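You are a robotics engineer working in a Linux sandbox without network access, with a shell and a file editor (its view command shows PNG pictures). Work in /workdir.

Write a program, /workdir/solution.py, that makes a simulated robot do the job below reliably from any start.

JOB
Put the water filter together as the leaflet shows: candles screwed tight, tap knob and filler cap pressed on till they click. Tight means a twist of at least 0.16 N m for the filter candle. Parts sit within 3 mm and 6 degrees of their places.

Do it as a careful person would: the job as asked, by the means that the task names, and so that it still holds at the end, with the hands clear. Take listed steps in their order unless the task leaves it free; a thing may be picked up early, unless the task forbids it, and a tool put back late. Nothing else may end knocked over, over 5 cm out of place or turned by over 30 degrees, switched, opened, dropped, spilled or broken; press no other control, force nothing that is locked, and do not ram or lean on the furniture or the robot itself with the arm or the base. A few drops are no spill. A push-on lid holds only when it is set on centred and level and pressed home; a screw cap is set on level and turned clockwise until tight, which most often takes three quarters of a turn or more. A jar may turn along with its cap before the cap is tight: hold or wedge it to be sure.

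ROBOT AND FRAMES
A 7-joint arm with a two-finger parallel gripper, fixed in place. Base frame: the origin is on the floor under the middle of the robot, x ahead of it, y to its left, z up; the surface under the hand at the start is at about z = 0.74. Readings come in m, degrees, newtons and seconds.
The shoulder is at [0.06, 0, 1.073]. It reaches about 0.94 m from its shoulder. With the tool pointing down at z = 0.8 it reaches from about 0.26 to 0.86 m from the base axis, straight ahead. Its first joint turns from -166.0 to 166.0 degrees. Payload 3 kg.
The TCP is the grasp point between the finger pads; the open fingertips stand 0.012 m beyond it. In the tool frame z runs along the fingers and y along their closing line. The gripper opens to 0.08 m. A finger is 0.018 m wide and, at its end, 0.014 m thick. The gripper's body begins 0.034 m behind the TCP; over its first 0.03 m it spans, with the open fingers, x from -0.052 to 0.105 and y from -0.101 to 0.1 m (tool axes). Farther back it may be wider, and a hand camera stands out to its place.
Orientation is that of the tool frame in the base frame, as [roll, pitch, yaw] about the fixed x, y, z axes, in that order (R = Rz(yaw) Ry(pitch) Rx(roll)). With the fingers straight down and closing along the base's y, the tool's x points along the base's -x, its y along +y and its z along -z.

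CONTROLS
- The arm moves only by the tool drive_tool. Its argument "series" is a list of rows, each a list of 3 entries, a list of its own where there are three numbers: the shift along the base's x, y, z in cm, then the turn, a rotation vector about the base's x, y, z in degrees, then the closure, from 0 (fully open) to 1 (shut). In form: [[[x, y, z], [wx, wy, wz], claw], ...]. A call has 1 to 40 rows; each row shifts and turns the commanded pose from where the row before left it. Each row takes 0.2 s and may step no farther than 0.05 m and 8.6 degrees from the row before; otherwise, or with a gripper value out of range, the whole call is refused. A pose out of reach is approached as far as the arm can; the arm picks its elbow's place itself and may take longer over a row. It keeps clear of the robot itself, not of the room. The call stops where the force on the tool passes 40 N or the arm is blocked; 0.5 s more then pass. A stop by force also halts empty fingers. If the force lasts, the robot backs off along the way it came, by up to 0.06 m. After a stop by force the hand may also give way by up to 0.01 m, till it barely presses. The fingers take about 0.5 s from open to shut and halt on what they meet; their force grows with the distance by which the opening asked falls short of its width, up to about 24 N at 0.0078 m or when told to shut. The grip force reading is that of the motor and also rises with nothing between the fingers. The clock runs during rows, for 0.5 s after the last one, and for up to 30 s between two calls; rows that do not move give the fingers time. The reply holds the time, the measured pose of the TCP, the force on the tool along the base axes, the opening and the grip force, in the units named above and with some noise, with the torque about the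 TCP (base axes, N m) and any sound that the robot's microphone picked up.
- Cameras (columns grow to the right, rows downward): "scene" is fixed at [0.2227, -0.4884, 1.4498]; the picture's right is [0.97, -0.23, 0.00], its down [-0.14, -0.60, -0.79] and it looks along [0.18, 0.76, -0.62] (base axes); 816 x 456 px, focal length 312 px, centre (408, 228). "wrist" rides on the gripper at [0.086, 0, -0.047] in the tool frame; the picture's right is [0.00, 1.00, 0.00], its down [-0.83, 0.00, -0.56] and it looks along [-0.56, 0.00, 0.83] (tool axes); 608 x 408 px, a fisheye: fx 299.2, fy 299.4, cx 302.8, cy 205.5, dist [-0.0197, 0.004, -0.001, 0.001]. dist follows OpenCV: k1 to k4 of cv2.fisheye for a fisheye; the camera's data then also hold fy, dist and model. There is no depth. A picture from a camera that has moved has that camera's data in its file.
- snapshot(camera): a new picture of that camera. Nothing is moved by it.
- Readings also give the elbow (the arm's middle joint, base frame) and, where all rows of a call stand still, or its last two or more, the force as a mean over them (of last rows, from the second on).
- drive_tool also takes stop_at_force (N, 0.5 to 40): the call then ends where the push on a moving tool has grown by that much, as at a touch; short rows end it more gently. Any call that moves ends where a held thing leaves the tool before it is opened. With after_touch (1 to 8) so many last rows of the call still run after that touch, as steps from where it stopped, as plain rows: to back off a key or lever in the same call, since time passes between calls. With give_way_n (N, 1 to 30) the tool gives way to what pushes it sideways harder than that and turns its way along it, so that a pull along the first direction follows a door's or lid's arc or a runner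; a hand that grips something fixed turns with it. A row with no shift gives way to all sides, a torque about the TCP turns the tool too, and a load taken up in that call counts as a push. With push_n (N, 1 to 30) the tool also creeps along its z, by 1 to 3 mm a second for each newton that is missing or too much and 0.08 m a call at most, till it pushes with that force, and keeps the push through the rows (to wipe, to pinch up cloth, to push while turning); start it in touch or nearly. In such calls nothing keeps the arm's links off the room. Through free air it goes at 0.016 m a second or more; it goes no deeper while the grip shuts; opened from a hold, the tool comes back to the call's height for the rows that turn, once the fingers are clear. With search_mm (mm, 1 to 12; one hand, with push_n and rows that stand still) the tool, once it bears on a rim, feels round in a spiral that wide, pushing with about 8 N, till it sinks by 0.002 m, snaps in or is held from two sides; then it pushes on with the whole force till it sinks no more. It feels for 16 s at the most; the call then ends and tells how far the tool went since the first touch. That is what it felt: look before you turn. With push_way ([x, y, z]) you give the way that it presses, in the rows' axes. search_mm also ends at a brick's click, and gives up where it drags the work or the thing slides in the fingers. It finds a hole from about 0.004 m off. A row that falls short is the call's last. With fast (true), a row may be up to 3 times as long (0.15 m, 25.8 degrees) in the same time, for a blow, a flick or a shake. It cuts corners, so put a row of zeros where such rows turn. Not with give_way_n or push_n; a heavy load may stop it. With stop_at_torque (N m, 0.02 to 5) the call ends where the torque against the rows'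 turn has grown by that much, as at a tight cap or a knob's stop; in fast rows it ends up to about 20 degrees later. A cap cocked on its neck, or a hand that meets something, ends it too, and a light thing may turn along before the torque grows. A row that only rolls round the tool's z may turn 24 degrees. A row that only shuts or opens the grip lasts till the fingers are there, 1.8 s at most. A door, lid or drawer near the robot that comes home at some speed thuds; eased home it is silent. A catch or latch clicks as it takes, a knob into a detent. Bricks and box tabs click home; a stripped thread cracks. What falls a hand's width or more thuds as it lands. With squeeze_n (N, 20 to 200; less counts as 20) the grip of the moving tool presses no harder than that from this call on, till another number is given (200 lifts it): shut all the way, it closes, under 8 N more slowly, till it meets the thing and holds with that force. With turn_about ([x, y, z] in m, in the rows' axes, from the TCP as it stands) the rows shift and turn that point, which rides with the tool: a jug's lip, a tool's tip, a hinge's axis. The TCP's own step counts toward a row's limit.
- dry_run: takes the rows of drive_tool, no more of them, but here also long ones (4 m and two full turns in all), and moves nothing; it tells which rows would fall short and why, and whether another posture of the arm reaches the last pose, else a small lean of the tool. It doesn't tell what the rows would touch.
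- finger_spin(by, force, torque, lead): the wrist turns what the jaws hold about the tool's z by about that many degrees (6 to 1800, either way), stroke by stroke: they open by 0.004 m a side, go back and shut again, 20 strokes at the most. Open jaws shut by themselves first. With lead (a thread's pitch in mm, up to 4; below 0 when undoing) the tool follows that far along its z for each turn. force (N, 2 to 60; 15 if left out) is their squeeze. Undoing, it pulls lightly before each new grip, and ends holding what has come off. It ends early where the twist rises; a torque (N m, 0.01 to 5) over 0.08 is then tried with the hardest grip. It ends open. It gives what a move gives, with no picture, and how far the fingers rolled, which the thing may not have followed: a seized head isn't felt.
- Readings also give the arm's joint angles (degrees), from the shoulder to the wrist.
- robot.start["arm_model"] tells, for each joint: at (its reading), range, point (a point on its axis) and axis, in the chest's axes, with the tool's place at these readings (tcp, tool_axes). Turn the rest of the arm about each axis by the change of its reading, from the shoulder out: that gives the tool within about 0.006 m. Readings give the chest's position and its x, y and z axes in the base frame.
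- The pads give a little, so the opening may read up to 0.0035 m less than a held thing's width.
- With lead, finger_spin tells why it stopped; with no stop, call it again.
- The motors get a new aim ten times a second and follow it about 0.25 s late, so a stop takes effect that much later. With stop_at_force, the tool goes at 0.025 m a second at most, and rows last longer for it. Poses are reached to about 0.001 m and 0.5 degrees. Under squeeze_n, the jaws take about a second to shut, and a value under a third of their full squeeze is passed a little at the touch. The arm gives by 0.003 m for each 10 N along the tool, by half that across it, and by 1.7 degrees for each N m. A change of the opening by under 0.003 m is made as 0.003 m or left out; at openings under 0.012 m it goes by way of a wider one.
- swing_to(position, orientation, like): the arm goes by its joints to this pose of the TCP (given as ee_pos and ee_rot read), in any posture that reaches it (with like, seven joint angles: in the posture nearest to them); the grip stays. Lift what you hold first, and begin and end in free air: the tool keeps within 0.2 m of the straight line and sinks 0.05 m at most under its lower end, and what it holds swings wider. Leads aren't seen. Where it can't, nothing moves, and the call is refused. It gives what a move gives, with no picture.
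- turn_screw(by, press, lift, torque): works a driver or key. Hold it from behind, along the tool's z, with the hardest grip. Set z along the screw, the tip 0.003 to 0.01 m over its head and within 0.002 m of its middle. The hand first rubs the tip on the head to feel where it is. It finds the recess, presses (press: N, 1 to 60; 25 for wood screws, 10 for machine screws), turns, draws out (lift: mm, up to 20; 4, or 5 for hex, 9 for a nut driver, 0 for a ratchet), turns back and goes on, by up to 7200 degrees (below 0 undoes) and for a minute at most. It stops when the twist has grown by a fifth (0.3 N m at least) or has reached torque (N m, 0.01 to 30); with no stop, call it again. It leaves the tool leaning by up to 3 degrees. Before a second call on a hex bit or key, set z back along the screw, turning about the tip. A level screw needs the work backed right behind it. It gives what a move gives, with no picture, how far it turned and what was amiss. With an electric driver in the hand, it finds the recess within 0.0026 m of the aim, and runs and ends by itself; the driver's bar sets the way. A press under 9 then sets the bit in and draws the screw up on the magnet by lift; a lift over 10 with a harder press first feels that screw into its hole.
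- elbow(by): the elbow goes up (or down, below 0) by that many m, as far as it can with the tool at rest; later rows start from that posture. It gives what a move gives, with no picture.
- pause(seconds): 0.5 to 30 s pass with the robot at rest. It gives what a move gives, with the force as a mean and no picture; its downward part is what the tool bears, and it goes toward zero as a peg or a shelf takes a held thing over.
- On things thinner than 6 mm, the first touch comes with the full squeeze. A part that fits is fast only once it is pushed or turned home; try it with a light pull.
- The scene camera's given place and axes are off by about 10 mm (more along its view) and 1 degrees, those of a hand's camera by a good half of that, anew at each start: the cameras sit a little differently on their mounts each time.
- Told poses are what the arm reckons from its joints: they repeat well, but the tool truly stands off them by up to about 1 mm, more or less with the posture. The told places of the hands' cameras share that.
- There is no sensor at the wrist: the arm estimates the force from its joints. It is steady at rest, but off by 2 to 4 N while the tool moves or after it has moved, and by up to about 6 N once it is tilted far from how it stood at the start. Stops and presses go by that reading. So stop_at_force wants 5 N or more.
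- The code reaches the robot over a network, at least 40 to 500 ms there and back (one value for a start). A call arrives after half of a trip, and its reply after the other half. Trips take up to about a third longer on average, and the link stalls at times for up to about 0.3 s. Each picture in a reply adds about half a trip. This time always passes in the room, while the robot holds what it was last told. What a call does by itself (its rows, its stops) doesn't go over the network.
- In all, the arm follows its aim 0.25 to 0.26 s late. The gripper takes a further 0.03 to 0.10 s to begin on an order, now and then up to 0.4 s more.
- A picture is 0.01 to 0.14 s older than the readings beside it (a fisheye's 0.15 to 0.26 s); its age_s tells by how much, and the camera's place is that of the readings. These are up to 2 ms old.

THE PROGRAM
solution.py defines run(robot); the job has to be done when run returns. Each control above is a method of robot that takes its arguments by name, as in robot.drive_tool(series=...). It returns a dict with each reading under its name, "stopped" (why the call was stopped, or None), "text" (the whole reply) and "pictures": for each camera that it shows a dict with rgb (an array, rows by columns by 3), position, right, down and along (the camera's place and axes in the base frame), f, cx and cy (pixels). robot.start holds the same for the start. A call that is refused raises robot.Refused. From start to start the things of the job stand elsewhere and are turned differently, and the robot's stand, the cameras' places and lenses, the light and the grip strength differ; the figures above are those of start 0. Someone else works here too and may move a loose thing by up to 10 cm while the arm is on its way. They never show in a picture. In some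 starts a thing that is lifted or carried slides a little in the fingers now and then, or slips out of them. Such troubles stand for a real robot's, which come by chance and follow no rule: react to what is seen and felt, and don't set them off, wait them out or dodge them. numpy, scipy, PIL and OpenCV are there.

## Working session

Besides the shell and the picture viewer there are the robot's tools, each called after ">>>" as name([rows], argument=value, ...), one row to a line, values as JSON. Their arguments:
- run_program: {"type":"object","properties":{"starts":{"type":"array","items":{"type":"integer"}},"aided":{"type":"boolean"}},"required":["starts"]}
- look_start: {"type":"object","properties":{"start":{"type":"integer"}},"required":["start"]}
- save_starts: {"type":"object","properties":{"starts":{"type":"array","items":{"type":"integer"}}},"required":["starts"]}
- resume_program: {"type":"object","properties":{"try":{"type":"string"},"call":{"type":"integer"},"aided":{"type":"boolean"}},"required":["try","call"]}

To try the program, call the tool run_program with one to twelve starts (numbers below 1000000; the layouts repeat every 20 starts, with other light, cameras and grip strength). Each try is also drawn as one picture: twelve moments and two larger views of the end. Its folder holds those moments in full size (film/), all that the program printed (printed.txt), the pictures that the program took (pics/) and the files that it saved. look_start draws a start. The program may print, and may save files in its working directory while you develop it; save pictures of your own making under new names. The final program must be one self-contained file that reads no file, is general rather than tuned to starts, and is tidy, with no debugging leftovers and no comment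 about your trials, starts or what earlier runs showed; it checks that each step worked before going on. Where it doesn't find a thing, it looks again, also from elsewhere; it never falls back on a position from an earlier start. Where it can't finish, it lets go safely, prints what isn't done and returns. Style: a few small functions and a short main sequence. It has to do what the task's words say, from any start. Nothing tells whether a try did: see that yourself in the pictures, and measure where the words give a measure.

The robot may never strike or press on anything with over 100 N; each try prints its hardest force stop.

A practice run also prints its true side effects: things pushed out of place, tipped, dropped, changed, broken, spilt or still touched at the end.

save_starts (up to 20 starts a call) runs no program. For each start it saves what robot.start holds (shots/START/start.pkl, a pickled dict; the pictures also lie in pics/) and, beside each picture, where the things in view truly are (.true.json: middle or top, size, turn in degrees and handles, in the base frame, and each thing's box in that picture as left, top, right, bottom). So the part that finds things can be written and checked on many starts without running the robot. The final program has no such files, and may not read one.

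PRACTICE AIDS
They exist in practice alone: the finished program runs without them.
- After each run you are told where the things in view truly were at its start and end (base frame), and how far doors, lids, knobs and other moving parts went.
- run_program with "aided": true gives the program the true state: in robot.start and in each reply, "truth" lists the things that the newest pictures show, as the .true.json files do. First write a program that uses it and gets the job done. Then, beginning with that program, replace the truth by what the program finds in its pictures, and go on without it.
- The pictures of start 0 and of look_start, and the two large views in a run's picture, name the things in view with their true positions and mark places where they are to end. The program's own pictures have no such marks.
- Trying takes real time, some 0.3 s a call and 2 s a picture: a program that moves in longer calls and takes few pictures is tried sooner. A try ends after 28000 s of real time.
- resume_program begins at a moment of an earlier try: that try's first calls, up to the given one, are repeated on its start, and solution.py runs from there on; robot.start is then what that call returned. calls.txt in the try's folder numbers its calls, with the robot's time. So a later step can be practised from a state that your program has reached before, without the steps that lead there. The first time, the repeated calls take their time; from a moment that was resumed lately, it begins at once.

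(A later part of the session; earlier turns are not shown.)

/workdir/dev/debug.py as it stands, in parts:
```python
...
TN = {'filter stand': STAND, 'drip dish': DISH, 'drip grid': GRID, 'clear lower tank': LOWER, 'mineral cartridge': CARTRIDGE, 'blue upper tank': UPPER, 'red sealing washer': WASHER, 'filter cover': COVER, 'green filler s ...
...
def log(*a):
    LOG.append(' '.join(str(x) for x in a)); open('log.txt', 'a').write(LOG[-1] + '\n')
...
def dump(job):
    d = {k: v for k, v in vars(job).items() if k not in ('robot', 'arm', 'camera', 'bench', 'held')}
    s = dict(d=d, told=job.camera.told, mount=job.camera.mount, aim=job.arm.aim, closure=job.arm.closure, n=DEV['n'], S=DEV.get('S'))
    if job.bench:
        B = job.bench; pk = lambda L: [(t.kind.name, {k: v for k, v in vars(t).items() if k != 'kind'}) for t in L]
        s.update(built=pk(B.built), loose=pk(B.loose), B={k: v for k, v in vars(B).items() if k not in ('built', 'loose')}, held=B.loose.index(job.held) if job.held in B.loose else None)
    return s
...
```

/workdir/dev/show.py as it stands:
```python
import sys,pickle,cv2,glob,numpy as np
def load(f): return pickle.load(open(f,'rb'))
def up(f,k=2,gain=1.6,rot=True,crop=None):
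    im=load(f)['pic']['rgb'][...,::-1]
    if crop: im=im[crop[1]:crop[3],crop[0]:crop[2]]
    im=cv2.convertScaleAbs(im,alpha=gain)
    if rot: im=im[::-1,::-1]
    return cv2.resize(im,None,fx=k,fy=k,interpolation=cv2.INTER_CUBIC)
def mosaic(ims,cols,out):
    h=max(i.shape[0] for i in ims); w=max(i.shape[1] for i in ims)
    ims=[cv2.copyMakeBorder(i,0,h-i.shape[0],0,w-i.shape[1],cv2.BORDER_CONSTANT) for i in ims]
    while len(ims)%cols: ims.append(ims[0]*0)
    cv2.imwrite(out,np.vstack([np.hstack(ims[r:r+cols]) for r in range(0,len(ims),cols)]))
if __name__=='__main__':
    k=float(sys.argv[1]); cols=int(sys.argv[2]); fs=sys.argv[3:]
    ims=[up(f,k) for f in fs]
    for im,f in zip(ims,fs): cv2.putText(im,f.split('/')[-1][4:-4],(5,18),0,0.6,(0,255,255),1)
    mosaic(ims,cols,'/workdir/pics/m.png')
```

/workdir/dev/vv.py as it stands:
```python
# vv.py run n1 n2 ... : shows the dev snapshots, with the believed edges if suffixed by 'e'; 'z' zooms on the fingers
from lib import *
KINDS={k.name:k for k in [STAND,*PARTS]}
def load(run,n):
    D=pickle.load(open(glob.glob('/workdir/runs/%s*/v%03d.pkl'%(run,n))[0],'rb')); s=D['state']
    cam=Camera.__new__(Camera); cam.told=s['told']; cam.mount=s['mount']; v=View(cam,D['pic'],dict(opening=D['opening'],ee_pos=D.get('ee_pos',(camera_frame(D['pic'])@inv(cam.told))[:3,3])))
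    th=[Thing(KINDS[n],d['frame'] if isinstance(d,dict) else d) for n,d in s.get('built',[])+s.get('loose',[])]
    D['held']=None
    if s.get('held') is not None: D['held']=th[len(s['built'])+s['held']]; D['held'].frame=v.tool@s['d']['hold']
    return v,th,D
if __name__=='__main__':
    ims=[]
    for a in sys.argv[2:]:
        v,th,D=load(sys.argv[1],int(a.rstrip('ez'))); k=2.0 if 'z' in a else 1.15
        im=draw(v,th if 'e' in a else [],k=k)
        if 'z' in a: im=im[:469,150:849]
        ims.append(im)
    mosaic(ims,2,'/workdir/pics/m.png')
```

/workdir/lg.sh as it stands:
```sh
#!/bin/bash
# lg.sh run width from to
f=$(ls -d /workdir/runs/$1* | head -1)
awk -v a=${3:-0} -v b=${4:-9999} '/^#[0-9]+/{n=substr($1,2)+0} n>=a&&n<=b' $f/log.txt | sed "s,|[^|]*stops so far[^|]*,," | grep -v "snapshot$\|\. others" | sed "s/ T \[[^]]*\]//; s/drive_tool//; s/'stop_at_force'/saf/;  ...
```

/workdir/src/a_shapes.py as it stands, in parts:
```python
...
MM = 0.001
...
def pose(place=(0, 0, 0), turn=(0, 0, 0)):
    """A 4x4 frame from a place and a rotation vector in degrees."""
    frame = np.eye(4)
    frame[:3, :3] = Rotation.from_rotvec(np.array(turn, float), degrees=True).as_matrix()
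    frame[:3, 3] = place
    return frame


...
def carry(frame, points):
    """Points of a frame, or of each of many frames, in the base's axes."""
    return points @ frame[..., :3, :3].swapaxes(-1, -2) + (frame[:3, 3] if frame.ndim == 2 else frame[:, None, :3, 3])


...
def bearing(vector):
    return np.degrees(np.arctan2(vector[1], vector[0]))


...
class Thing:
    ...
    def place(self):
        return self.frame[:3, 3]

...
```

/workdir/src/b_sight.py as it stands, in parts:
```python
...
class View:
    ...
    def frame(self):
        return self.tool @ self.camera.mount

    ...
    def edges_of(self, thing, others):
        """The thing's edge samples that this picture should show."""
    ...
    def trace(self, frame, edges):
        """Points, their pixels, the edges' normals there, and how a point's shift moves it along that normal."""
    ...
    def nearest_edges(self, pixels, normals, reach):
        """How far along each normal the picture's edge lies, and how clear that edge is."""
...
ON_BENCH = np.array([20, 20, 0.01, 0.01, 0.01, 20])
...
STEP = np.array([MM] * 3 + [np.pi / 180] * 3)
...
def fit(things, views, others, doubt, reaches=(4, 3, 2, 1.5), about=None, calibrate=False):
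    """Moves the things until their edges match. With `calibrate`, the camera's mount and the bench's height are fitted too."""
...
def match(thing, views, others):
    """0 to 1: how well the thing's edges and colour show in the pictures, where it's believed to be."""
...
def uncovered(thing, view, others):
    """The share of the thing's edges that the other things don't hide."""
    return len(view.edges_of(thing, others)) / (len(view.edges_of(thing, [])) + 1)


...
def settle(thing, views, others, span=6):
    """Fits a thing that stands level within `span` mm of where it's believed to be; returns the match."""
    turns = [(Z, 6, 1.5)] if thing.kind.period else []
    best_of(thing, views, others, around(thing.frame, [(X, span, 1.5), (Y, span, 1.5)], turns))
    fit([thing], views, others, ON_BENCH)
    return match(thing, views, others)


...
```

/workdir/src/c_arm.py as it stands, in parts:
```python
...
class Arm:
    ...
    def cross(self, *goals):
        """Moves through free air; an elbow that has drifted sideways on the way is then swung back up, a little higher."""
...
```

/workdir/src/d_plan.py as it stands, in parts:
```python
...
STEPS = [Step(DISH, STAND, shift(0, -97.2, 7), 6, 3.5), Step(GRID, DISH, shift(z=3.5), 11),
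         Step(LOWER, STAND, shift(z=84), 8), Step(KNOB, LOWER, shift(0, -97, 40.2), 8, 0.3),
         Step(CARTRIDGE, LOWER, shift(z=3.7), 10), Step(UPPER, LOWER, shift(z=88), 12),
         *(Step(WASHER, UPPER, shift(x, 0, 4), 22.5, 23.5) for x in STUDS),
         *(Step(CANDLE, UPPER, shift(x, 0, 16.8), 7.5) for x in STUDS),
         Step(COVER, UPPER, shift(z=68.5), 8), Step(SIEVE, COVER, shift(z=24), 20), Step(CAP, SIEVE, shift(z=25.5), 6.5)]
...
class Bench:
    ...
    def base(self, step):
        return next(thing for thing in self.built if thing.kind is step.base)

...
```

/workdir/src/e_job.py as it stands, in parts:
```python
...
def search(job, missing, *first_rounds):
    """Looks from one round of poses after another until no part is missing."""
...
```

View /workdir/pics/m.png

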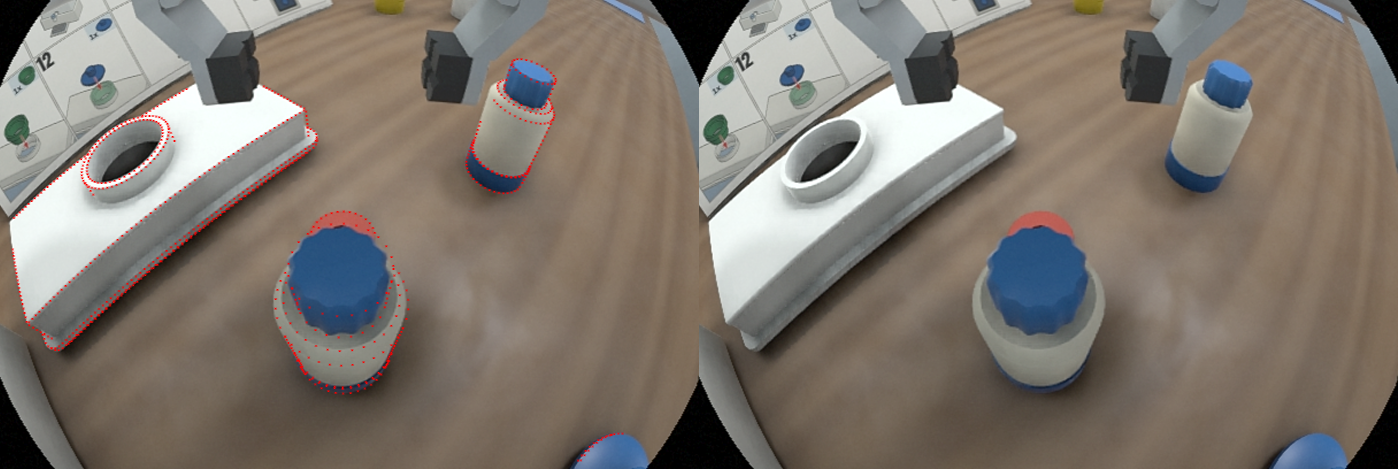

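```bash
cd /workdir; grep -n "checkpoint" runs/029_start53/log.txt | tr '\n' ' '; echo; a=$(grep "checkpoint 5 " runs/029_start53/log.txt | awk '{print $5}'); ./lg.sh 029_start53 190 $a $((a+60))
```

```text
40:=== checkpoint 0 call 21 cpu 16 88:=== checkpoint 1 call 53 cpu 19 130:=== checkpoint 2 call 81 cpu 22 158:=== checkpoint 3 call 99 cpu 24 426:=== checkpoint 4 call 291 cpu 62 503:=== checkpoint 5 call 346 cpu 71 892:=== checkpoint 6 call 612 cpu 123 918:=== checkpoint 7 call 628 cpu 126 947:=== checkpoint 8 call 647 cpu 129 970:=== checkpoint 9 call 662 cpu 137 1006:=== checkpoint 10 call 687 cpu 141 1047:=== checkpoint 11 call 717 cpu 144 1051:=== checkpoint 12 call 719 cpu 147 
#346 {} t836 p [0.5164, 0.5716, 0.9485] F [0.6, 1.7, -0.6] o20.8 |
=== checkpoint 5 call 346 cpu 71
#347 {} t843 p [0.7198, 0.4296, 0.8603] F [-0.2, 0.2, -2.9] o75.6 |
 . confirm rival 0.97 cover m0.97 S [244.7 43.7 0.] up [-0. -0.] yaw 4.4 H [-0.8 -0. 121.6] err [0.4 -0.7 -1.2] tilt 0
#349 {saf: 6} t849 p [0.7203, 0.4301, 0.7858] F [1.6, 0.7, -2.2] o75.6 |
#350 {saf: 6} t852 p [0.7196, 0.4291, 0.7855] F [0.0, 1.1, -1.0] o75.6 |
 . confirm rival 0.94 cover m0.93 S [244.3 43.7 0.] up [-0. -0.] yaw 4.5 H [-0.4 -0.4 46.8] err [0.1 -0.4 -1.2] tilt 0
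 . joint cover m0.95 S [244.5 43.7 0.] up [-0. -0.] yaw 4.4 H [-0.3 -0.4 46.8] err [0.2 -0.5 -1.2] tilt 0
#352 {} t854 p [0.7196, 0.4291, 0.7855] F [-0.5, 0.3, 0.4] o55.5 |
#353 {} t856 p [0.7192, 0.4295, 0.8154] F [-0.9, 1.5, -3.0] o55.5 |
 . load 0 0.6 px 0.00 cover m0.92 S [244.1 43.2 29.9] up [-0.2 0.2] yaw 4.5 H [-0.5 0.2 46.7] err [-0.4 -0.5 -1.2] tilt 0
#355 {} t864 p [0.1881, 0.6681, 0.824] F [0.7, 0.9, -2.6] o55.5 |
#356 swing_to {} t866 p [0.1869, 0.6668, 0.8853] F [0.5, -0.1, -1.9] o55.5 
#357 {} t868 p [0.1871, 0.6658, 0.8257] F [0.4, -0.1, -2.8] o55.5 |
 . load 0 0.3 px 0.00 cover m0.85 S [-299.5 -165.8 40.2] up [0.4 0.1] yaw 0.3 H [-0.4 0.2 46.8] err [0.5 -1. -1.] tilt 0
#359 {saf: 5} t871 p [0.1873, 0.6668, 0.7856] F [-1.0, 0.6, 0.9] o55.5 | 12: FORCE
#360 {} t873 p [0.1873, 0.6668, 0.7856] F [-1.0, 0.3, 1.0] o61.4 |
#361 {} t875 p [0.1877, 0.6668, 0.8361] F [-1.3, 1.2, -2.8] o61.4 |
 . confirm rival 0.95 cover m0.95 S [-299.7 -165.1 0.] up [-0. 0.] yaw -0.3 H [-0.2 0.7 97.4] err [-0.2 -0.3 -1.2] tilt 0
#363 {} t885 p [0.6785, 0.2997, 0.8415] F [1.1, 1.5, -0.5] o51.5 |
 . confirm rival 0.95 washer m0.95 S [309.1 -78. 0.] up [-0. 0.] yaw -0.1 H [-12.2 0.9 102.] err [-0.2 -0.2 -1.3] tilt 0
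#365 {saf: 6} t891 p [0.6785, 0.2996, 0.7562] F [0.8, 1.2, -1.2] o51.5 |
 . confirm rival 0.84 washer m0.86 S [308.3 -77.8 0.] up [-0. 0.] yaw -0.1 H [-1.2 0.4 17.5] err [-0.6 0.4 -1.3] tilt 0
 . joint washer m0.88 S [308.7 -78. 0.] up [-0. 0.] yaw -0.1 H [-0.8 0.4 17.5] err [-0.4 0. -1.3] tilt 0
#367 {} t893 p [0.6785, 0.2995, 0.7562] F [0.7, 0.1, -1.8] o29.8 |
#368 {} t895 p [0.6787, 0.2995, 0.7861] F [0.5, 1.2, -1.9] o29.8 |
 . load 0 1.9 px 0.00 washer m0.86 S [308.2 -77.1 30.1] up [0.5 -0.1] yaw 0.1 H [-1.8 0. 17.2] err [-0.2 0. -2.2] tilt 1
#370 {} t902 p [0.6874, 0.3812, 0.7965] F [0.2, 0.9, -1.8] o29.8 |
#371 swing_to {} t903 p [0.686, 0.3805, 0.8562] F [-0.8, -0.2, -2.4] o29.8 
#372 {} t905 p [0.6856, 0.3798, 0.7956] F [0.0, 0.1, -2.0] o29.8 |
 . load 0 0.1 px 0.00 washer m0.86 S [255.5 -15.4 39.5] up [0.1 -0.2] yaw -116.9 H [-2. 0. 17.3] err [1.2 -1.1 -2.8] tilt 1
#374 {saf: 5} t909 p [0.6855, 0.381, 0.7552] F [0.4, -0.4, -1.6] o29.8 | 12: FORCE
#375 {} t910 p [0.6856, 0.381, 0.7552] F [0.5, -0.3, -2.0] o36.0 |
#376 {} t913 p [0.6859, 0.3813, 0.8057] F [-0.5, 0.9, -2.4] o36.0 |
 . confirm rival 0.97 washer m0.97 S [254. -15.1 0.] up [-0. 0.] yaw -116.9 H [-7.8 -0.6 66.5] err [0.3 -0.8 -1.3] tilt 0
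#378 {} t926 p [0.3957, 0.7767, 0.876] F [0.5, 0.1, -0.9] o31.0 |
 . confirm rival 0.86 tank m0.86 S [-227.6 106.7 -0.] up [-0. -0.] yaw -2.7 H [0.2 -2.7 144.9] err [-0. -0.1 -1.3] tilt 0
#380 {saf: 6} t932 p [0.3959, 0.7765, 0.8016] F [0.4, 0.1, -1.6] o31.0 |
 . confirm rival 0.82 tank m0.82 S [-227.6 106.7 -0.] up [0. -0.] yaw -2.7 H [0.1 -24.7 74.1] err [-0. -0.1 -1.3] tilt 0
 . joint tank m0.85 S [-227.6 106.7 -0.] up [0. -0.] yaw -2.7 H [0.1 -24.7 74.1] err [-0. -0.1 -1.3] tilt 0
#382 {} t935 p [0.396, 0.7765, 0.8006] F [-0.5, 0.3, -1.1] o2.8 |
#383 {} t937 p [0.3957, 0.7765, 0.8321] F [0.8, 0.9, -2.5] o2.8 |
 . load 0 3.5 px 0.00 tank m0.77 S [-226.8 124.3 46.9] up [-1. -17.7] yaw -2.7 H [-0. -46.5 64.1] err [-0.8 -0.1 -1.3] tilt 18
#385 {} t943 p [0.4835, 0.5402, 1.0151] F [-0.3, 1.3, -3.9] o2.8 |
 . load 0 0.3 px 0.00 tank m0.79 S [-1.1 1.3 212.] up [0.1 0.4] yaw 0.3 H [-0. -46.5 64.1] err [-0.2 0.4 -1.3] tilt 1
 . base tank m0.62 S [2.4 0.7 84.] up [-0. -0.] yaw -1.7 H [4.2 -46.8 192.] err [0.9 -1.2 -1.3] tilt 0
#387 {saf: 6} t946 p [0.4835, 0.5381, 0.9881] F [0.4, -0.3, -3.2] o2.8 |
#388 {saf: 6} t949 p [0.4839, 0.5382, 0.989] F [0.4, 0.7, -5.5] o2.8 |
 . load 0 0.2 px 0.00 tank m0.78 S [2.2 0.7 186.2] up [0.1 -0.] yaw -1.6 H [0. -46.5 64.1] err [-0.5 0.4 -1.1] tilt 0
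#390 {saf: 5} t951 p [0.4835, 0.5384, 0.9857] F [0.1, 1.0, -1.0] o2.8 | 4: FORCE
 . in [-0.5 0.2 10.9] tank m0.00 S [1.8 0.8 183.1] up [0. -0.3] yaw -1.5 H [0. -46.6 64.] err [0.2 -0.3 -1.2] tilt 0
#391 {} t953 p [0.4841, 0.5397, 1.0141] F [0.4, -0.3, -3.4] o2.8 |
 . load 0 0.3 px 0.00 tank m0.82 S [1.3 1.7 211.1] up [0.1 0.2] yaw -1.6 H [0.1 -46.5 64.1] err [-0.4 -0.2 -1.1] tilt 0
 . base tank m0.65 S [5.6 1.7 84.] up [-0. 0.] yaw -1.6 H [5. -47.1 191.2] err [3.9 -2.8 -1.3] tilt 0
#393 {saf: 6} t957 p [0.487, 0.5368, 0.9886] F [-0.6, 1.5, -2.9] o2.8 |
 . load 0 0.3 px 0.00 tank m0.81 S [5.4 1.7 185.6] up [0.1 0.1] yaw -1.6 H [0.1 -46.6 64.1] err [-0.5 -0.1 -1.7] tilt 0
#395 {saf: 5} t959 p [0.4871, 0.5365, 0.9867] F [-1.3, -1.2, -2.5] o2.8 | 4: FORCE
 . in [0.1 -0.1 11.9] tank m0.00 S [5.7 1.9 184.] up [0. -0.2] yaw -1.6 H [0. -46.6 64.] err [-0.2 -0.3 -1.2] tilt 0
#396 {} t961 p [0.4865, 0.5384, 1.0138] F [0.8, -0.3, -3.2] o2.8 |
 . load 0 0.4 px 0.00 tank m0.84 S [4. 2.2 210.7] up [-0.1 0.4] yaw -1.6 H [0.2 -46.5 64.1] err [-0. -0.6 -1.6] tilt 0
 . base tank m0.65 S [3.8 0.8 84.] up [-0. 0.] yaw -3.2 H [0.5 -46. 190.8] err [1.4 -1.5 -1.3] tilt 0
#398 {saf: 6} t965 p [0.4849, 0.5372, 0.9885] F [-1.6, 0.8, -3.9] o2.8 |
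 . load 0 0.4 px 0.00 tank m0.81 S [4.6 0.5 185.6] up [0.2 0.1] yaw -3.1 H [0.1 -46.5 64.1] err [0.2 -0.5 -1.7] tilt 0
#400 {saf: 5} t967 p [0.4854, 0.5372, 0.9867] F [0.4, 0.5, -4.0] o2.8 | 3: FORCE
 . in [0.3 -0. 11.9] tank m0.00 S [5.2 1.2 184.] up [0.1 -0.2] yaw -3.2 H [0. -46.6 64.] err [-0.1 0.5 -1.2] tilt 0
#401 {} t969 p [0.4846, 0.5389, 1.0141] F [0.1, 1.5, -5.7] o2.8 |
 . load 0 0.4 px 0.00 tank m0.82 S [2.7 1. 210.8] up [0.4 0.5] yaw -2.7 H [0.1 -46.5 64.1] err [-0.5 0.4 -1.4] tilt 1
 . base tank m0.60 S [4.1 1.3 84.] up [-0. -0.] yaw -4.2 H [3.1 -48.3 190.9] err [1.7 -0.9 -1.3] tilt 0
#403 {saf: 6} t972 p [0.4832, 0.5396, 0.9888] F [0.6, 2.0, -2.4] o2.8 |
 . load 0 0.4 px 0.00 tank m0.83 S [3. 1.1 186.1] up [-0.2 -0.1] yaw -4.2 H [0.1 -46.5 64.1] err [-0.7 0.2 -1.2] tilt 0
#405 {saf: 5} t974 p [0.4833, 0.5398, 0.9867] F [0.8, 2.0, -3.2] o2.8 | 3: FORCE
 . in [-0.1 -0.1 11.9] tank m0.00 S [2.8 1.6 184.1] up [0. -0.3] yaw -4.2 H [0. -46.6 64.] err [-0.6 -0.5 -1.2] tilt 0
#406 {} t977 p [0.483, 0.5415, 1.0136] F [0.6, 2.3, -4.8] o2.8 |
```

```bash
cd /workdir; ./lg.sh 029_start53 150 99 346 | grep -v "^#[0-9]* {\|confirm\|joint\|load 0" | head -70; cd dev; python3 vv.py 029_start53 386e 386
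```

```text
=== checkpoint 3 call 99 cpu 24
#101 swing_to {} t239 p [0.6966, 0.2207, 0.9029] F [0.0, 1.4, -1.1] o45.0 
#110 TEST DROP tap knob [0.4798, 0.4622, 0.9171]
 . TRUE SLIDE blue tap knob [24.4 -117.3 151.3] tilt 145 at [0.561 0.379 0.755]
 . MISHAP knob m0.00 S [52.1 -100.7 159.] up [0.1 0.1] yaw 60.5 H [0.9 0. 19.4] err [-80. 84.5 151.7] tilt 145
 . seated [-1.3 1.2 -1.7] 0.5 knob m-0.01 S [-0.8 -96.5 122.5] up [-0.2 0.5] yaw 0.1 H [8. 53.5 105.1] err [-114.4 124.9 115.3] tilt 145
 . seated [0.9 -7.9 -4.9] 1.1 knob m-0.01 S [1.4 -105.7 119.3] up [-0.2 -1.1] yaw 0.1 H [-16.2 40.6 112.1] err [-119.5 116.7 112.] tilt 145
#121 swing_to {} t282 p [0.5006, 0.459, 1.0299] F [1.0, 0.5, -1.6] o80.0 
 . fallen 90 knob m0.54 S [395.1 242.6 14.5] up [-45. -35.4] yaw -143.2 H [454.5 -102.1 217.5] err [396.4 85.7 -1.7] tilt 145
 . found tap knob knob m0.36 S [171.6 -107.8 0.] up [0. -0.] yaw -0.0 H [76.9 71.3 231.6] err [-0.5 -5.1 -7.3] tilt 145
#133 swing_to {} t314 p [0.6213, 0.2817, 1.0488] F [0.7, 3.1, -1.3] o80.0 
 . fallen 178 knob m0.55 S [171.1 -109.2 21.5] up [-1.5 0.6] yaw -135.0 H [126.9 53.6 186.5] err [-2. -5.5 -3.8] tilt 145
 . found tap knob knob m0.55 S [171.1 -109.2 21.5] up [-1.5 0.6] yaw -135.0 H [126.9 53.6 186.5] err [-2. -5.5 -3.8] tilt 145
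 . TRUE SLIDE filter candle [-4.1 -38.2 230.1] tilt 91 at [0.581 0.44 0.759]
 . MISHAP candle m0.00 S [124.1 -83. 211.8] up [-0.1 0.4] yaw 3.4 H [1. 0.8 123.3] err [-36.4 -14.7 228.5] tilt 91
 . fallen 91 candle m0.81 S [144.1 -83.8 21.] up [-7.7 56.8] yaw -82.2 H [-3.6 10.9 210.5] err [-0.5 -0.3 -0.1] tilt 91
 . found filter candle candle m0.81 S [144.1 -83.8 21.] up [-7.7 56.8] yaw -82.2 H [-3.6 10.9 210.5] err [-0.5 -0.3 -0.1] tilt 91
#168 swing_to {} t406 p [0.152, 0.6338, 0.8573] F [0.4, 0.2, -1.4] o24.8 
 . TRUE SLIDE blue tap knob [0.3 -0.1 4.] tilt 180 at [0.153 0.635 0.783]
 . load 1 6.1 px 0.33 knob m0.42 S [-299.6 -209.7 55.6] up [0.1 -0.2] yaw -39.2 H [1.1 -0. 4.2] err [2.3 0. 2.3] tilt 180
#175 swing_to {} t424 p [0.1364, 0.6272, 0.9901] F [-0.8, 0.4, -1.5] o80.0 
 . fallen 179 knob m0.77 S [-300.9 -211.8 18.5] up [0.3 0.8] yaw -135.0 H [-23. 0.8 172.5] err [0. -0.4 -0.8] tilt 180
 . found tap knob knob m0.77 S [-300.9 -211.8 18.5] up [0.3 0.8] yaw -135.0 H [-23. 0.8 172.5] err [0. -0.4 -0.8] tilt 180
#222 swing_to {} t544 p [0.1584, 0.634, 0.9029] F [0.5, 0.8, -0.7] o45.0 
#231 swing_to {} t565 p [0.3212, 0.4506, 0.8603] F [0.2, 2.1, -3.4] o25.1 
 . fallen 93 knob m0.70 S [-57.8 -225.1 14.] up [55. -16.] yaw 165.6 H [-22.1 -2.6 177.4] err [-0.3 -0.7 -0.7] tilt 90
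 . found tap knob knob m0.70 S [-57.8 -225.1 14.] up [55. -16.] yaw 165.6 H [-22.1 -2.6 177.4] err [-0.3 -0.7 -0.7] tilt 90
 . load 1 2.5 px 0.07 knob m0.50 S [-55.3 -227.5 45.3] up [54.7 -16.] yaw 166.1 H [-8.5 0. 11.6] err [0.7 -3.1 -0.8] tilt 90
 . TRUE SLIDE blue tap knob [1.1 1.2 3.6] tilt 19 at [0.189 0.595 0.845]
 . load 1 7.3 px 0.22 knob m0.52 S [-251.6 -215.4 93.5] up [20.4 6.8] yaw 19.2 H [-14. 0.1 19.1] err [-0.7 0.7 -4.4] tilt 19
#258 swing_to {} t636 p [0.1346, 0.6282, 0.9905] F [-0.4, 0.4, -1.6] o80.0 
#264 swing_to {} t649 p [0.1713, 0.6433, 0.9902] F [-0.4, 1.5, -1.8] o80.0 
 . found tap knob knob m0.72 S [-306.3 -232.6 0.] up [0. 0.] yaw 0.0 H [-41.9 3.5 191.] err [0.4 -0.3 -1.3] tilt 0
 . TRUE SLIDE blue tap knob [0.9 1. 1.9] tilt 1 at [0.447 0.501 0.906]
 . base tank m0.69 S [0.3 -0. 84.] up [-0. 0.] yaw 0.0 H [-85. -16. 106.7] err [0.6 0.1 -1.3] tilt 0
 . in [0.5 -0.4 -0.7] knob m0.00 S [1. -96.9 123.8] up [-0.1 -0.2] yaw -99.7 H [1.4 -0. 20.4] err [0.6 -0.7 -0.4] tilt 0
 . seated [0.4 -2.7 2.4] 1.5 knob m0.63 S [0.9 -99.7 126.6] up [-1.4 0.5] yaw 0.1 H [11.1 0.2 66.4] err [-2.6 -2.4 2.3] tilt 0
 . seated [0.8 -1.3 0.7] 1.3 knob m0.60 S [1.2 -98.3 124.9] up [-0.5 1.2] yaw 0.1 H [10.4 -0.3 68.5] err [-1.1 -1.6 0.6] tilt 0
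=== checkpoint 4 call 291 cpu 62
#293 swing_to {} t716 p [0.5788, 0.2965, 0.9467] F [-0.8, 0.4, -1.4] o34.7 
#302 TEST DROP mineral cartridge [0.5479, 0.4342, 1.0269]
 . TRUE SLIDE mineral cartridge [95.9 -30.4 215.3] tilt 0 at [0.57 0.338 0.778]
 . MISHAP cartridge m0.00 S [120. -74.7 215.1] up [0.1 0.4] yaw -29.8 H [0.8 0.3 73.1] err [-22.3 95.9 214.3] tilt 0
 . found mineral cartridge cartridge m0.72 S [203.8 -126.9 0.] up [-0. 0.] yaw 0.0 H [31.1 84.5 231.1] err [-0.2 -0.3 -0.8] tilt 0
 . base tank m0.67 S [0.3 0.7 84.] up [-0. -0.] yaw 0.2 H [-0.3 1.1 111.9] err [0.1 -0.4 -1.3] tilt 0
 . in [0.5 0.4 0.6] cartridge m0.00 S [0.2 1.3 88.3] up [0.1 0.] yaw 20.1 H [0.2 -0. 72.] err [-0.5 0.3 -1.4] tilt 0
 . seated [0. 0.4 0.7] 0.3 cartridge m0.70 S [0.3 1.1 88.4] up [0.2 -0.2] yaw 0.2 H [0.3 -0.3 121.4] err [-0.6 -0.1 -0.3] tilt 0
=== checkpoint 5 call 346 cpu 71
```

View /workdir/pics/m.png

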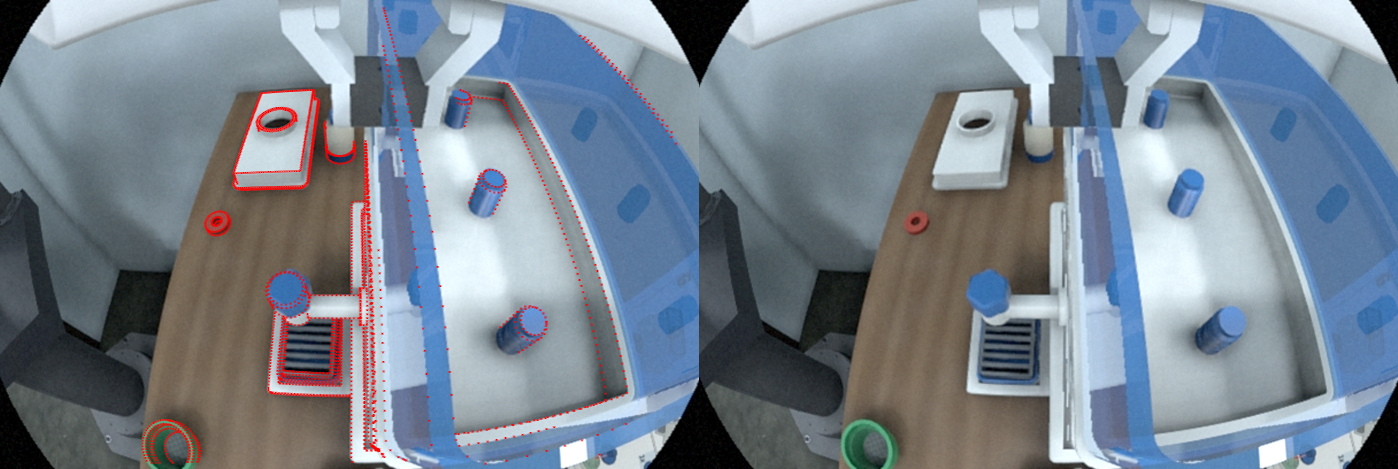

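```bash
cd /workdir; cat dev/t_base.py; cat dev/lib.py | head -40; python3 - <<'E'
import glob,re,numpy as np,collections
np.set_printoptions(suppress=True,linewidth=200,precision=1)
R=collections.defaultdict(list)
for f in sorted(glob.glob('runs/02[1-9]*/log.txt')):
    k=None; first=True
    for l in open(f):
        m=re.match(r'=== checkpoint (\d+)',l)
        if m: k=int(m[1]); first=True; continue
        if l.startswith('   . load'): load=l
        if l.startswith('   . base') and first and 'err' in l and 'err' in load:
            first=False
            g=lambda s,t:np.array(re.search(t+r' \[([^]]*)\]',s)[1].split(),float)
            R[k].append((f[5:16],*(g(l,'err')-g(load,'err'))[:2],*g(l,' S')[:2],float(re.search(r'yaw ([-\d.]+)',l)[1]),float(re.search(r' m([-\d.]+)',l)[1])))
for k in sorted(R):
    a=np.array([r[1:] for r in R[k]]); e=np.hypot(a[:,0],a[:,1]); y=np.abs((a[:,4]+90)%180-90)
    print(k,len(a),'rel err p50 %.1f p90 %.1f max %.1f'%(*np.percentile(e,[50,90]),e.max()),'yaw p50 %.1f p90 %.1f max %.1f'%(*np.percentile(y,[50,90]),y.max()),'m %.2f'%a[:,5].min())
E
```

```text
from vv import *
import collections, multiprocessing as mp
np.set_printoptions(suppress=True,linewidth=200,precision=1)
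def work(a):
    run,n,k=a; v,th,D=load(run,n); step=STEPS[k]; base=next(t for t in th if t.kind is step.base); t=D['held']
    def err(t):
        T=[q for q in D['truth'] if TN.get(q['name']) is t.kind]
        if not T: return None
        mid=carry(t.frame,t.kind.box.mean(0)); q=min(T,key=lambda q:norm(q['centre']-mid)); return (mid-q['centre'])[:2]/MM
    eh=err(t)
    if eh is None or err(base) is None: return []
    start=base.frame; rng=np.random.default_rng(n); res=[]
    for off in (0,1.5,1.5):
        a=rng.uniform(0,6.3); s=nudged(start,np.array([np.cos(a),np.sin(a),0])*off*MM); row=[]
        for mode in range(6):
            base.frame=s
            if mode==1: settle(base,[v],th)
            if mode==2: fit([base],[v],th,ON_BENCH)
            if mode==3: fit([base],[v],th,np.array([.3,.3,.01,.01,.01,.2]))
            if mode==4: fit([base],[v],th,np.array([.5,.5,.01,.01,.01,.3]),(6,4,3,2,1.5))
            if mode==5: fit([base],[v],th,np.array([.15,.15,.01,.01,.01,.1]))
            row.append(norm(err(base)-eh))
        res.append((step.kind.name,off,row,len(v.edges_of(base,th))))
    return res
if __name__=='__main__':
    jobs=[]
    for f in sorted(glob.glob('/workdir/runs/024_*/log.txt')):
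        L=open(f).read().split('\n'); seen=set(); k=0
        for i,l in enumerate(L):
            if 'checkpoint' in l: k=int(l.split()[2])
            if '. base' in l and k not in seen:
                seen.add(k); j=i
                while not L[j].startswith('#'): j-=1
                jobs.append((f.split('/')[-2],int(L[j].split()[0][1:]),k))
    R=[r for rs in mp.Pool().map(work,jobs) for r in rs]
    d=collections.defaultdict(list)
    for r in R: d[r[0]].append(r[2]+[r[3]]); d[r[1]].append(r[2]+[r[3]])
    for k,v in d.items(): print('%-18s'%k,len(v),np.mean(v,0),np.max(v,0)[:-1],np.min(v,0)[-1])
import os,sys,pickle,glob,time
for f in ('a_shapes','b_sight','c_arm','d_plan'): exec(open(f'/workdir/src/{f}.py').read())
sys.path.insert(0,'/workdir/dev')
from show import mosaic
def draw(view,things,others=None,k=1.5,crop=None):
    im=(255*(view.lens['rgb'][...,::-1]/np.percentile(view.lens['rgb'],99.5)).clip(0,1)**0.75).astype('u1'); im=cv2.resize(im,None,fx=k,fy=k,interpolation=cv2.INTER_CUBIC); al=[]
    for t in things:
        e=view.edges_of(t,others if others is not None else things)
        if not len(e): continue
        for p in (view.project(carry(t.frame,e[:,0]))+0.5)*k-0.5: cv2.circle(im,(int(p[0]*16),int(p[1]*16)),int(6*k),(0,0,255),-1,cv2.LINE_AA,4); al.append(p)
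    if crop and al:
        lo=np.maximum(np.min(al,0)-crop*k,0).astype(int); hi=(np.max(al,0)+crop*k).astype(int); im=im[lo[1]:hi[1],lo[0]:hi[0]]
    return im[::-1,::-1].copy()
TN={'filter stand':STAND,'drip dish':DISH,'drip grid':GRID,'clear lower tank':LOWER,'mineral cartridge':CARTRIDGE,'blue upper tank':UPPER,'red sealing washer':WASHER,'filter cover':COVER,'green filler sieve':SIEVE,'blue tap knob':KNOB,'filter candle':CANDLE,'blue filler cap':CAP}
def truth_things(tr):
    d={(t['name'],tuple(t['centre'])):t for t in tr}; out=[]
    for t in d.values():
        if t['name'] not in TN: continue
        k=TN[t['name']]; T=pose([*t['centre'][:2],t['foot_top_z'][0]],Z*t['yaw'])@shift(y={STAND:39,LOWER:30}.get(k,0)); out.append(Thing(k,T))
    return out
def err(t,TT):
    c=[q for q in TT if q.kind is t.kind]
    if not c: return np.full(4,np.nan)
    q=min(c,key=lambda q:norm(q.place-t.place)); P=t.kind.period
    return np.r_[(t.place-q.place)/MM,((bearing(t.frame[:3,0])-bearing(q.frame[:3,0])+P/2)%P-P/2) if P else 0]
0 39 rel err p50 0.7 p90 1.6 max 4.3 yaw p50 0.1 p90 0.1 max 0.2 m 0.53
1 38 rel err p50 0.7 p90 1.8 max 8.6 yaw p50 0.4 p90 1.2 max 1.5 m 0.45
2 37 rel err p50 0.8 p90 1.4 max 1.7 yaw p50 0.1 p90 0.2 max 0.5 m 0.48
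3 36 rel err p50 0.7 p90 1.5 max 2.0 yaw p50 0.2 p90 0.3 max 0.6 m 0.56
4 35 rel err p50 0.7 p90 1.2 max 2.0 yaw p50 0.2 p90 0.3 max 0.4 m 0.55
5 35 rel err p50 0.9 p90 2.1 max 9.5 yaw p50 0.3 p90 2.4 max 6.3 m 0.00
6 33 rel err p50 0.9 p90 1.7 max 4.7 yaw p50 0.2 p90 0.6 max 2.0 m 0.54
7 32 rel err p50 0.6 p90 1.3 max 1.7 yaw p50 0.2 p90 0.6 max 2.0 m 0.62
8 28 rel err p50 0.8 p90 1.6 max 2.2 yaw p50 0.2 p90 0.5 max 0.8 m 0.55
9 30 rel err p50 0.6 p90 0.9 max 1.6 yaw p50 0.2 p90 0.6 max 2.0 m 0.67
10 28 rel err p50 0.7 p90 1.0 max 1.6 yaw p50 0.4 p90 0.7 max 1.1 m 0.74
11 26 rel err p50 0.6 p90 1.2 max 3.8 yaw p50 0.8 p90 1.0 max 2.0 m 0.58
12 26 rel err p50 1.1 p90 2.9 max 11.9 yaw p50 0.6 p90 0.9 max 1.5 m 0.00
13 24 rel err p50 0.6 p90 1.0 max 1.3 yaw p50 0.6 p90 1.1 max 1.1 m 0.68
14 24 rel err p50 1.4 p90 1.8 max 2.3 yaw p50 0.6 p90 1.1 max 1.1 m 0.82
```

```bash
cd /workdir/dev; cat > t_base2.py <<'E'
from vv import *
import collections, multiprocessing as mp
np.set_printoptions(suppress=True,linewidth=200,precision=1)
def rigid(group,view,others,doubt,reaches=(4,3,2,1.5)):
    seen=[view.edges_of(t,others) for t in group]; prior=np.diag(np.asarray(doubt,float)**-2); moved=np.zeros(6); c=group[-1].place.copy()
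    for reach in reaches:
        B=[]
        for t,e in zip(group,seen):
            if len(e):
                points,pixels,normals,rate=view.trace(t.frame,e); B.append((np.c_[rate,np.cross(points-c,rate)]*STEP,*view.nearest_edges(pixels,normals,reach)))
        if not B: return
        rows,offsets,clarity=(np.concatenate(p) for p in zip(*B)); step=np.zeros(6)
        for _ in range(6):
            w=0.3*clarity/(1+((offsets-rows@step)/(0.3*reach))**2); step=np.linalg.solve(rows.T@(rows*w[:,None])+prior,rows.T@(w*offsets)-prior@moved)
        moved+=step; ch=pose(c+step[:3]*MM,step[3:])@inv(pose(c))
        for t in group: t.frame=ch@t.frame
def work(a):
    run,n,k=a; v,th,D=load(run,n); step=STEPS[k]; base=next(t for t in th if t.kind is step.base); t=D['held']; built=th[:len(D['state']['built'])]
    def err(t):
        T=[q for q in D['truth'] if TN.get(q['name']) is t.kind]
        if not T: return None
        mid=carry(t.frame,t.kind.box.mean(0)); q=min(T,key=lambda q:norm(q['centre']-mid)); return np.r_[(mid-q['centre'])[:2]@base.frame[:2,:2]/MM,(bearing(t.frame[:3,0])-q['yaw']+90)%180-90]
    eh=err(t)
    if eh is None or err(base) is None: return []
    start=[b.frame for b in built]; row=[]
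    for mode in range(8):
        for b,s in zip(built,start): b.frame=s
        if mode==1: settle(base,[v],th)
        if mode==2: fit([base],[v],th,ON_BENCH,(2,1.5))
        if mode==3: fit([base],[v],th,np.array([.3,.3,.01,.01,.01,.2]))
        if mode==4: fit([base],[v],th,np.array([.15,.15,.01,.01,.01,.1]))
        if mode==5: rigid(built,v,th,ON_BENCH)
        if mode==6: rigid(built,v,th,[.3,.3,.01,.01,.01,.2])
        if mode==7: rigid(built,v,th,[.15,.15,.01,.01,.01,.1])
        row.append(err(base)-eh)
    return [(run,n,k,np.array(row),len(v.edges_of(base,th)),uncovered(base,v,th))]
if __name__=='__main__':
    jobs=[]
    for f in sorted(glob.glob('/workdir/runs/02[4-9]_*/log.txt')):
        L=open(f).read().split('\n'); seen=set(); k=0
        for i,l in enumerate(L):
            if 'checkpoint' in l: k=int(l.split()[2])
            if '. base' in l and k not in seen:
                seen.add(k); j=i
                while not L[j].startswith('#'): j-=1
                jobs.append((f.split('/')[-2],int(L[j].split()[0][1:]),k))
    R=[r for rs in mp.Pool().map(work,jobs) for r in rs]; pickle.dump(R,open('/tmp/tb2.pkl','wb'))
    for k in range(15):
        A=np.array([r[3] for r in R if r[2]==k]); L=np.hypot(A[...,0],A[...,1]); U=[r[5] for r in R if r[2]==k]
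        print(k,len(A),'xy p50',np.median(L,0),'p90',np.percentile(L,90,0),'yaw p90',np.percentile(np.abs(A[...,2]),90,0),'unc %.2f %.2f'%(min(U),np.median(U)))
E
time python3 t_base2.py; python3 -c "
import pickle;D=pickle.load(open('/workdir/runs/029_start53/v386.pkl','rb'));print([t for t in D['truth'] if 'tank' in t['name']][:1])"
```

```text
0 30 xy p50 [0.8 0.8 0.8 0.7 0.8 0.8 0.7 0.8] p90 [1.7 1.5 1.7 1.6 1.6 1.5 1.6 1.6] yaw p90 [0.4 0.3 0.3 0.5 0.3 0.3 0.5 0.3] unc 0.67 0.80
1 30 xy p50 [0.8 0.6 0.6 0.7 0.7 0.7 0.7 0.7] p90 [2.1 1.3 2.  1.9 2.1 2.  2.1 2.1] yaw p90 [1.1 1.  1.4 1.1 1.1 1.2 1.1 1.1] unc 0.55 0.66
2 30 xy p50 [1.  0.8 0.8 0.8 0.9 0.8 0.7 0.8] p90 [1.4 1.4 1.2 1.2 1.2 1.2 1.3 1.3] yaw p90 [0.5 0.5 0.4 0.5 0.5 0.5 0.4 0.5] unc 0.52 0.66
3 29 xy p50 [0.6 0.6 0.6 0.5 0.6 0.6 0.6 0.6] p90 [1.3 1.2 1.2 1.1 1.2 1.1 1.1 1.1] yaw p90 [33.7 33.8 33.8 33.7 33.7 33.9 33.8 33.7] unc 0.67 0.77
4 29 xy p50 [0.7 0.6 0.6 0.7 0.6 0.6 0.7 0.7] p90 [1.4 1.  1.1 1.  1.1 1.  1.  1.1] yaw p90 [24.  24.1 24.2 24.1 24.1 24.1 24.1 24.1] unc 0.80 0.84
5 29 xy p50 [0.7 1.2 0.7 0.7 0.7 0.8 0.7 0.7] p90 [1.2 3.  1.5 1.1 1.2 1.1 1.1 1.2] yaw p90 [0.4 3.3 1.3 0.4 0.4 0.6 0.4 0.4] unc 0.00 0.03
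6 27 xy p50 [0.9 0.8 0.8 0.8 0.9 0.9 0.8 0.8] p90 [1.5 1.3 1.3 1.4 1.4 1.3 1.4 1.4] yaw p90 [31.4 31.4 31.4 31.4 31.4 31.3 31.4 31.4] unc 0.94 0.95
7 27 xy p50 [0.7 0.6 0.6 0.6 0.6 0.6 0.6 0.6] p90 [1.2 1.2 1.1 1.1 1.2 1.1 1.1 1.1] yaw p90 [29.2 29.1 29.1 29.1 29.2 29.1 29.1 29.1] unc 0.89 0.92
8 24 xy p50 [1.4 0.9 1.  1.  1.1 1.  1.1 1.2] p90 [2.  1.5 1.6 1.6 1.8 1.7 1.7 1.8] yaw p90 [25.4 25.3 25.5 25.3 25.4 25.3 25.3 25.3] unc 0.90 0.94
9 26 xy p50 [1.1 0.6 0.6 0.6 0.7 0.6 0.6 0.7] p90 [1.5 0.9 0.9 1.  1.2 1.1 1.1 1.2] yaw p90 [32.4 32.3 32.3 32.3 32.3 32.3 32.3 32.3] unc 0.79 0.83
10 24 xy p50 [1.  0.6 0.6 0.6 0.8 0.6 0.7 0.8] p90 [1.9 1.2 1.3 1.2 1.7 1.2 1.2 1.8] yaw p90 [33.  32.7 32.7 32.7 32.8 32.6 32.7 32.7] unc 0.72 0.76
11 22 xy p50 [1.2 0.5 0.6 0.6 0.8 0.6 0.6 0.8] p90 [1.5 0.8 0.9 0.9 1.2 1.1 1.4 1.5] yaw p90 [44.7 44.7 44.7 44.7 44.7 44.7 44.7 44.7] unc 0.66 0.68
12 22 xy p50 [1.  1.2 1.2 1.1 1.  0.9 1.1 1. ] p90 [2.1 7.2 1.8 1.9 2.1 1.8 1.8 2. ] yaw p90 [1.9 2.6 1.7 1.8 1.9 1.7 1.8 1.8] unc 0.00 0.37
13 20 xy p50 [0.6 0.6 0.6 0.5 0.5 0.5 0.5 0.5] p90 [1.3 1.  1.  1.1 1.1 1.  1.1 1.1] yaw p90 [16.2 16.2 16.1 16.2 16.2 16.1 16.2 16.2] unc 0.78 0.85
14 20 xy p50 [1.  1.2 1.2 1.1 1.1 1.  1.  1. ] p90 [1.7 1.6 1.6 1.6 1.6 1.4 1.4 1.5] yaw p90 [40.8 40.8 40.8 40.8 40.8 40.7 40.8 40.8] unc 0.51 0.57
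[{'name': 'clear lower tank', 'centre': [0.495, 0.551, 0.874], 'size': [0.196, 0.156, 0.1], 'yaw': -45.0, 'tilt': 0, 'foot_top_z': [0.824, 0.924]}]
real	1m11.295s
user	2m12.754s
sys	0m3.368s
```

```bash
cd /workdir/dev; python3 - <<'E'
import pickle,numpy as np,re
np.set_printoptions(suppress=True,linewidth=200,precision=1)
R=pickle.load(open('/tmp/tb2.pkl','rb'))
print('k5 unc',np.sort([r[5] for r in R if r[2]==5]).round(2).tolist()[-8:])
for r in R:
    if r[2]==12:
        L=open('/workdir/runs/%s/log.txt'%r[0]).read().split('checkpoint 12')[1].split('checkpoint 13')[0]
        ins=re.findall(r'\. in \[([^]]*)\] cover',L)
        D=pickle.load(open('/workdir/runs/%s/v%03d.pkl'%r[:2],'rb')); T={t['name']:t for t in D['truth']}
        print(r[0],r[1],'none',r[3][0],'settle',r[3][1],'rigid',r[3][5],'unc %.2f'%r[5],'yaws',T['filter cover']['yaw'],T['blue upper tank']['yaw'],[round(float(i.split()[2])) for i in ins])
E
```

```text
k5 unc [0.05, 0.06, 0.06, 0.07, 0.1, 0.1, 0.32, 0.34]
024_start28 356 none [0.4 0.7 0.9] settle [-0.8 -0.7  0.7] rigid [-0.9  0.8  1.7] unc 0.37 yaws -44.0 -45.0 [0]
024_start29 299 none [-1.1  1.9  1.1] settle [-0.5  1.   0.4] rigid [-1.1  2.1  1.2] unc 0.43 yaws -89.0 -90.0 [5, 5, 5, 6, 5, 6, 8, 9, 8, 8]
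024_start31 276 none [-1.  -0.7  0.8] settle [-1.  -0.1  0.1] rigid [-1.  -0.2  0.1] unc 0.33 yaws -45.0 -46.0 [0]
024_start32 340 none [-1.2  0.7  0.3] settle [-1.2  0.8 -0.1] rigid [-0.5  0.8 -0. ] unc 0.29 yaws -46.0 -46.0 [1]
024_start33 303 none [-1.5  0.1  1.8] settle [-4.6  3.7  2.8] rigid [0.1 0.7 0.6] unc 0.14 yaws -44.0 -46.0 [4, 0]
024_start34 328 none [-0.6  1.2 -0.1] settle [-0.7  1.3 -0.5] rigid [-0.6  1.3 -0.3] unc 0.39 yaws -45.0 -45.0 [6, 1]
024_start36 307 none [-0.1  0.9  1. ] settle [-0.7  0.5 -0.1] rigid [-0.2  0.6  0.2] unc 0.41 yaws -44.0 -45.0 [0]
024_start39 294 none [-2.1  0.6  0.9] settle [-11.8   1.4   0.6] rigid [-2.2  0.6  1.1] unc 0.06 yaws -44.0 -45.0 [1]
026_start40 305 none [-1.  -0.1  0.9] settle [-1.   0.9 -0.3] rigid [-0.8  0.2  0.8] unc 0.33 yaws -45.0 -46.0 [1]
026_start41 286 none [-2.  -0.3  1.9] settle [-0.9 -0.3  0.2] rigid [-1.  -0.7  1.1] unc 0.41 yaws -44.0 -46.0 [0]
026_start42 324 none [-0.3  0.7  0.2] settle [-0.5 -0.3 -0.5] rigid [ 0.3 -0.3 -0.5] unc 0.29 yaws -45.0 -45.0 [1]
026_start43 300 none [-0.3 -0.6  0.8] settle [-0.1  0.1 -0.4] rigid [-0.1 -0.1 -0.1] unc 0.39 yaws -44.0 -45.0 [0]
026_start44 293 none [-0.   0.8  0.3] settle [-0.9  0.6 -0.1] rigid [-0.9  0.6 -0.1] unc 0.46 yaws -44.0 -44.0 [0]
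026_start47 273 none [0.  0.7 1.3] settle [-0.8  1.4  0.5] rigid [-0.3  1.4  0.6] unc 0.29 yaws -44.0 -45.0 [1]
026_start48 330 none [-0.1  0.5 -0.2] settle [-0.5  0.4 -0.5] rigid [ 0.4  0.4 -0.6] unc 0.40 yaws -45.0 -45.0 [1]
026_start50 353 none [-0.4 -0.   1.2] settle [-1.8  0.7  0.2] rigid [0.2 0.5 0.3] unc 0.39 yaws -45.0 -46.0 [0]
026_start51 307 none [-2.1 -0.4  0.7] settle [0.1 0.3 0. ] rigid [-0.7  0.3  0.1] unc 0.39 yaws -45.0 -46.0 [6, 8, 7, 9, 8, 8, 0]
029_start52 587 none [-0.4  1.   1.2] settle [-14.1   0.4   1.1] rigid [-0.7  0.7  0.8] unc 0.01 yaws -44.0 -45.0 [3, 0]
029_start54 390 none [-0.2 -0.2  2.2] settle [-3.5  0.5  0.5] rigid [ 0.8 -0.1  1.8] unc 0.37 yaws -44.0 -46.0 [4, 3, 6, 5, 3, 5, 4, 7, 4, 2]
029_start55 389 none [-0.7  0.7  0.1] settle [-0.6  0.7 -0.1] rigid [-0.5  0.7 -0.1] unc 0.41 yaws -44.0 -44.0 [1]
029_start56 443 none [-1.2  0.6 -0.1] settle [-0.5 -7.4 -5.3] rigid [-0.1 -0.  -0.8] unc 0.00 yaws -45.0 -45.0 [0]
029_start57 610 none [-0.8  1.2 -2.8] settle [-1.4  1.2 -3.9] rigid [-1.4  1.1 -3.8] unc 0.36 yaws -48.0 -45.0 [7, 8, 7, 8, 9, 9, 1]
```

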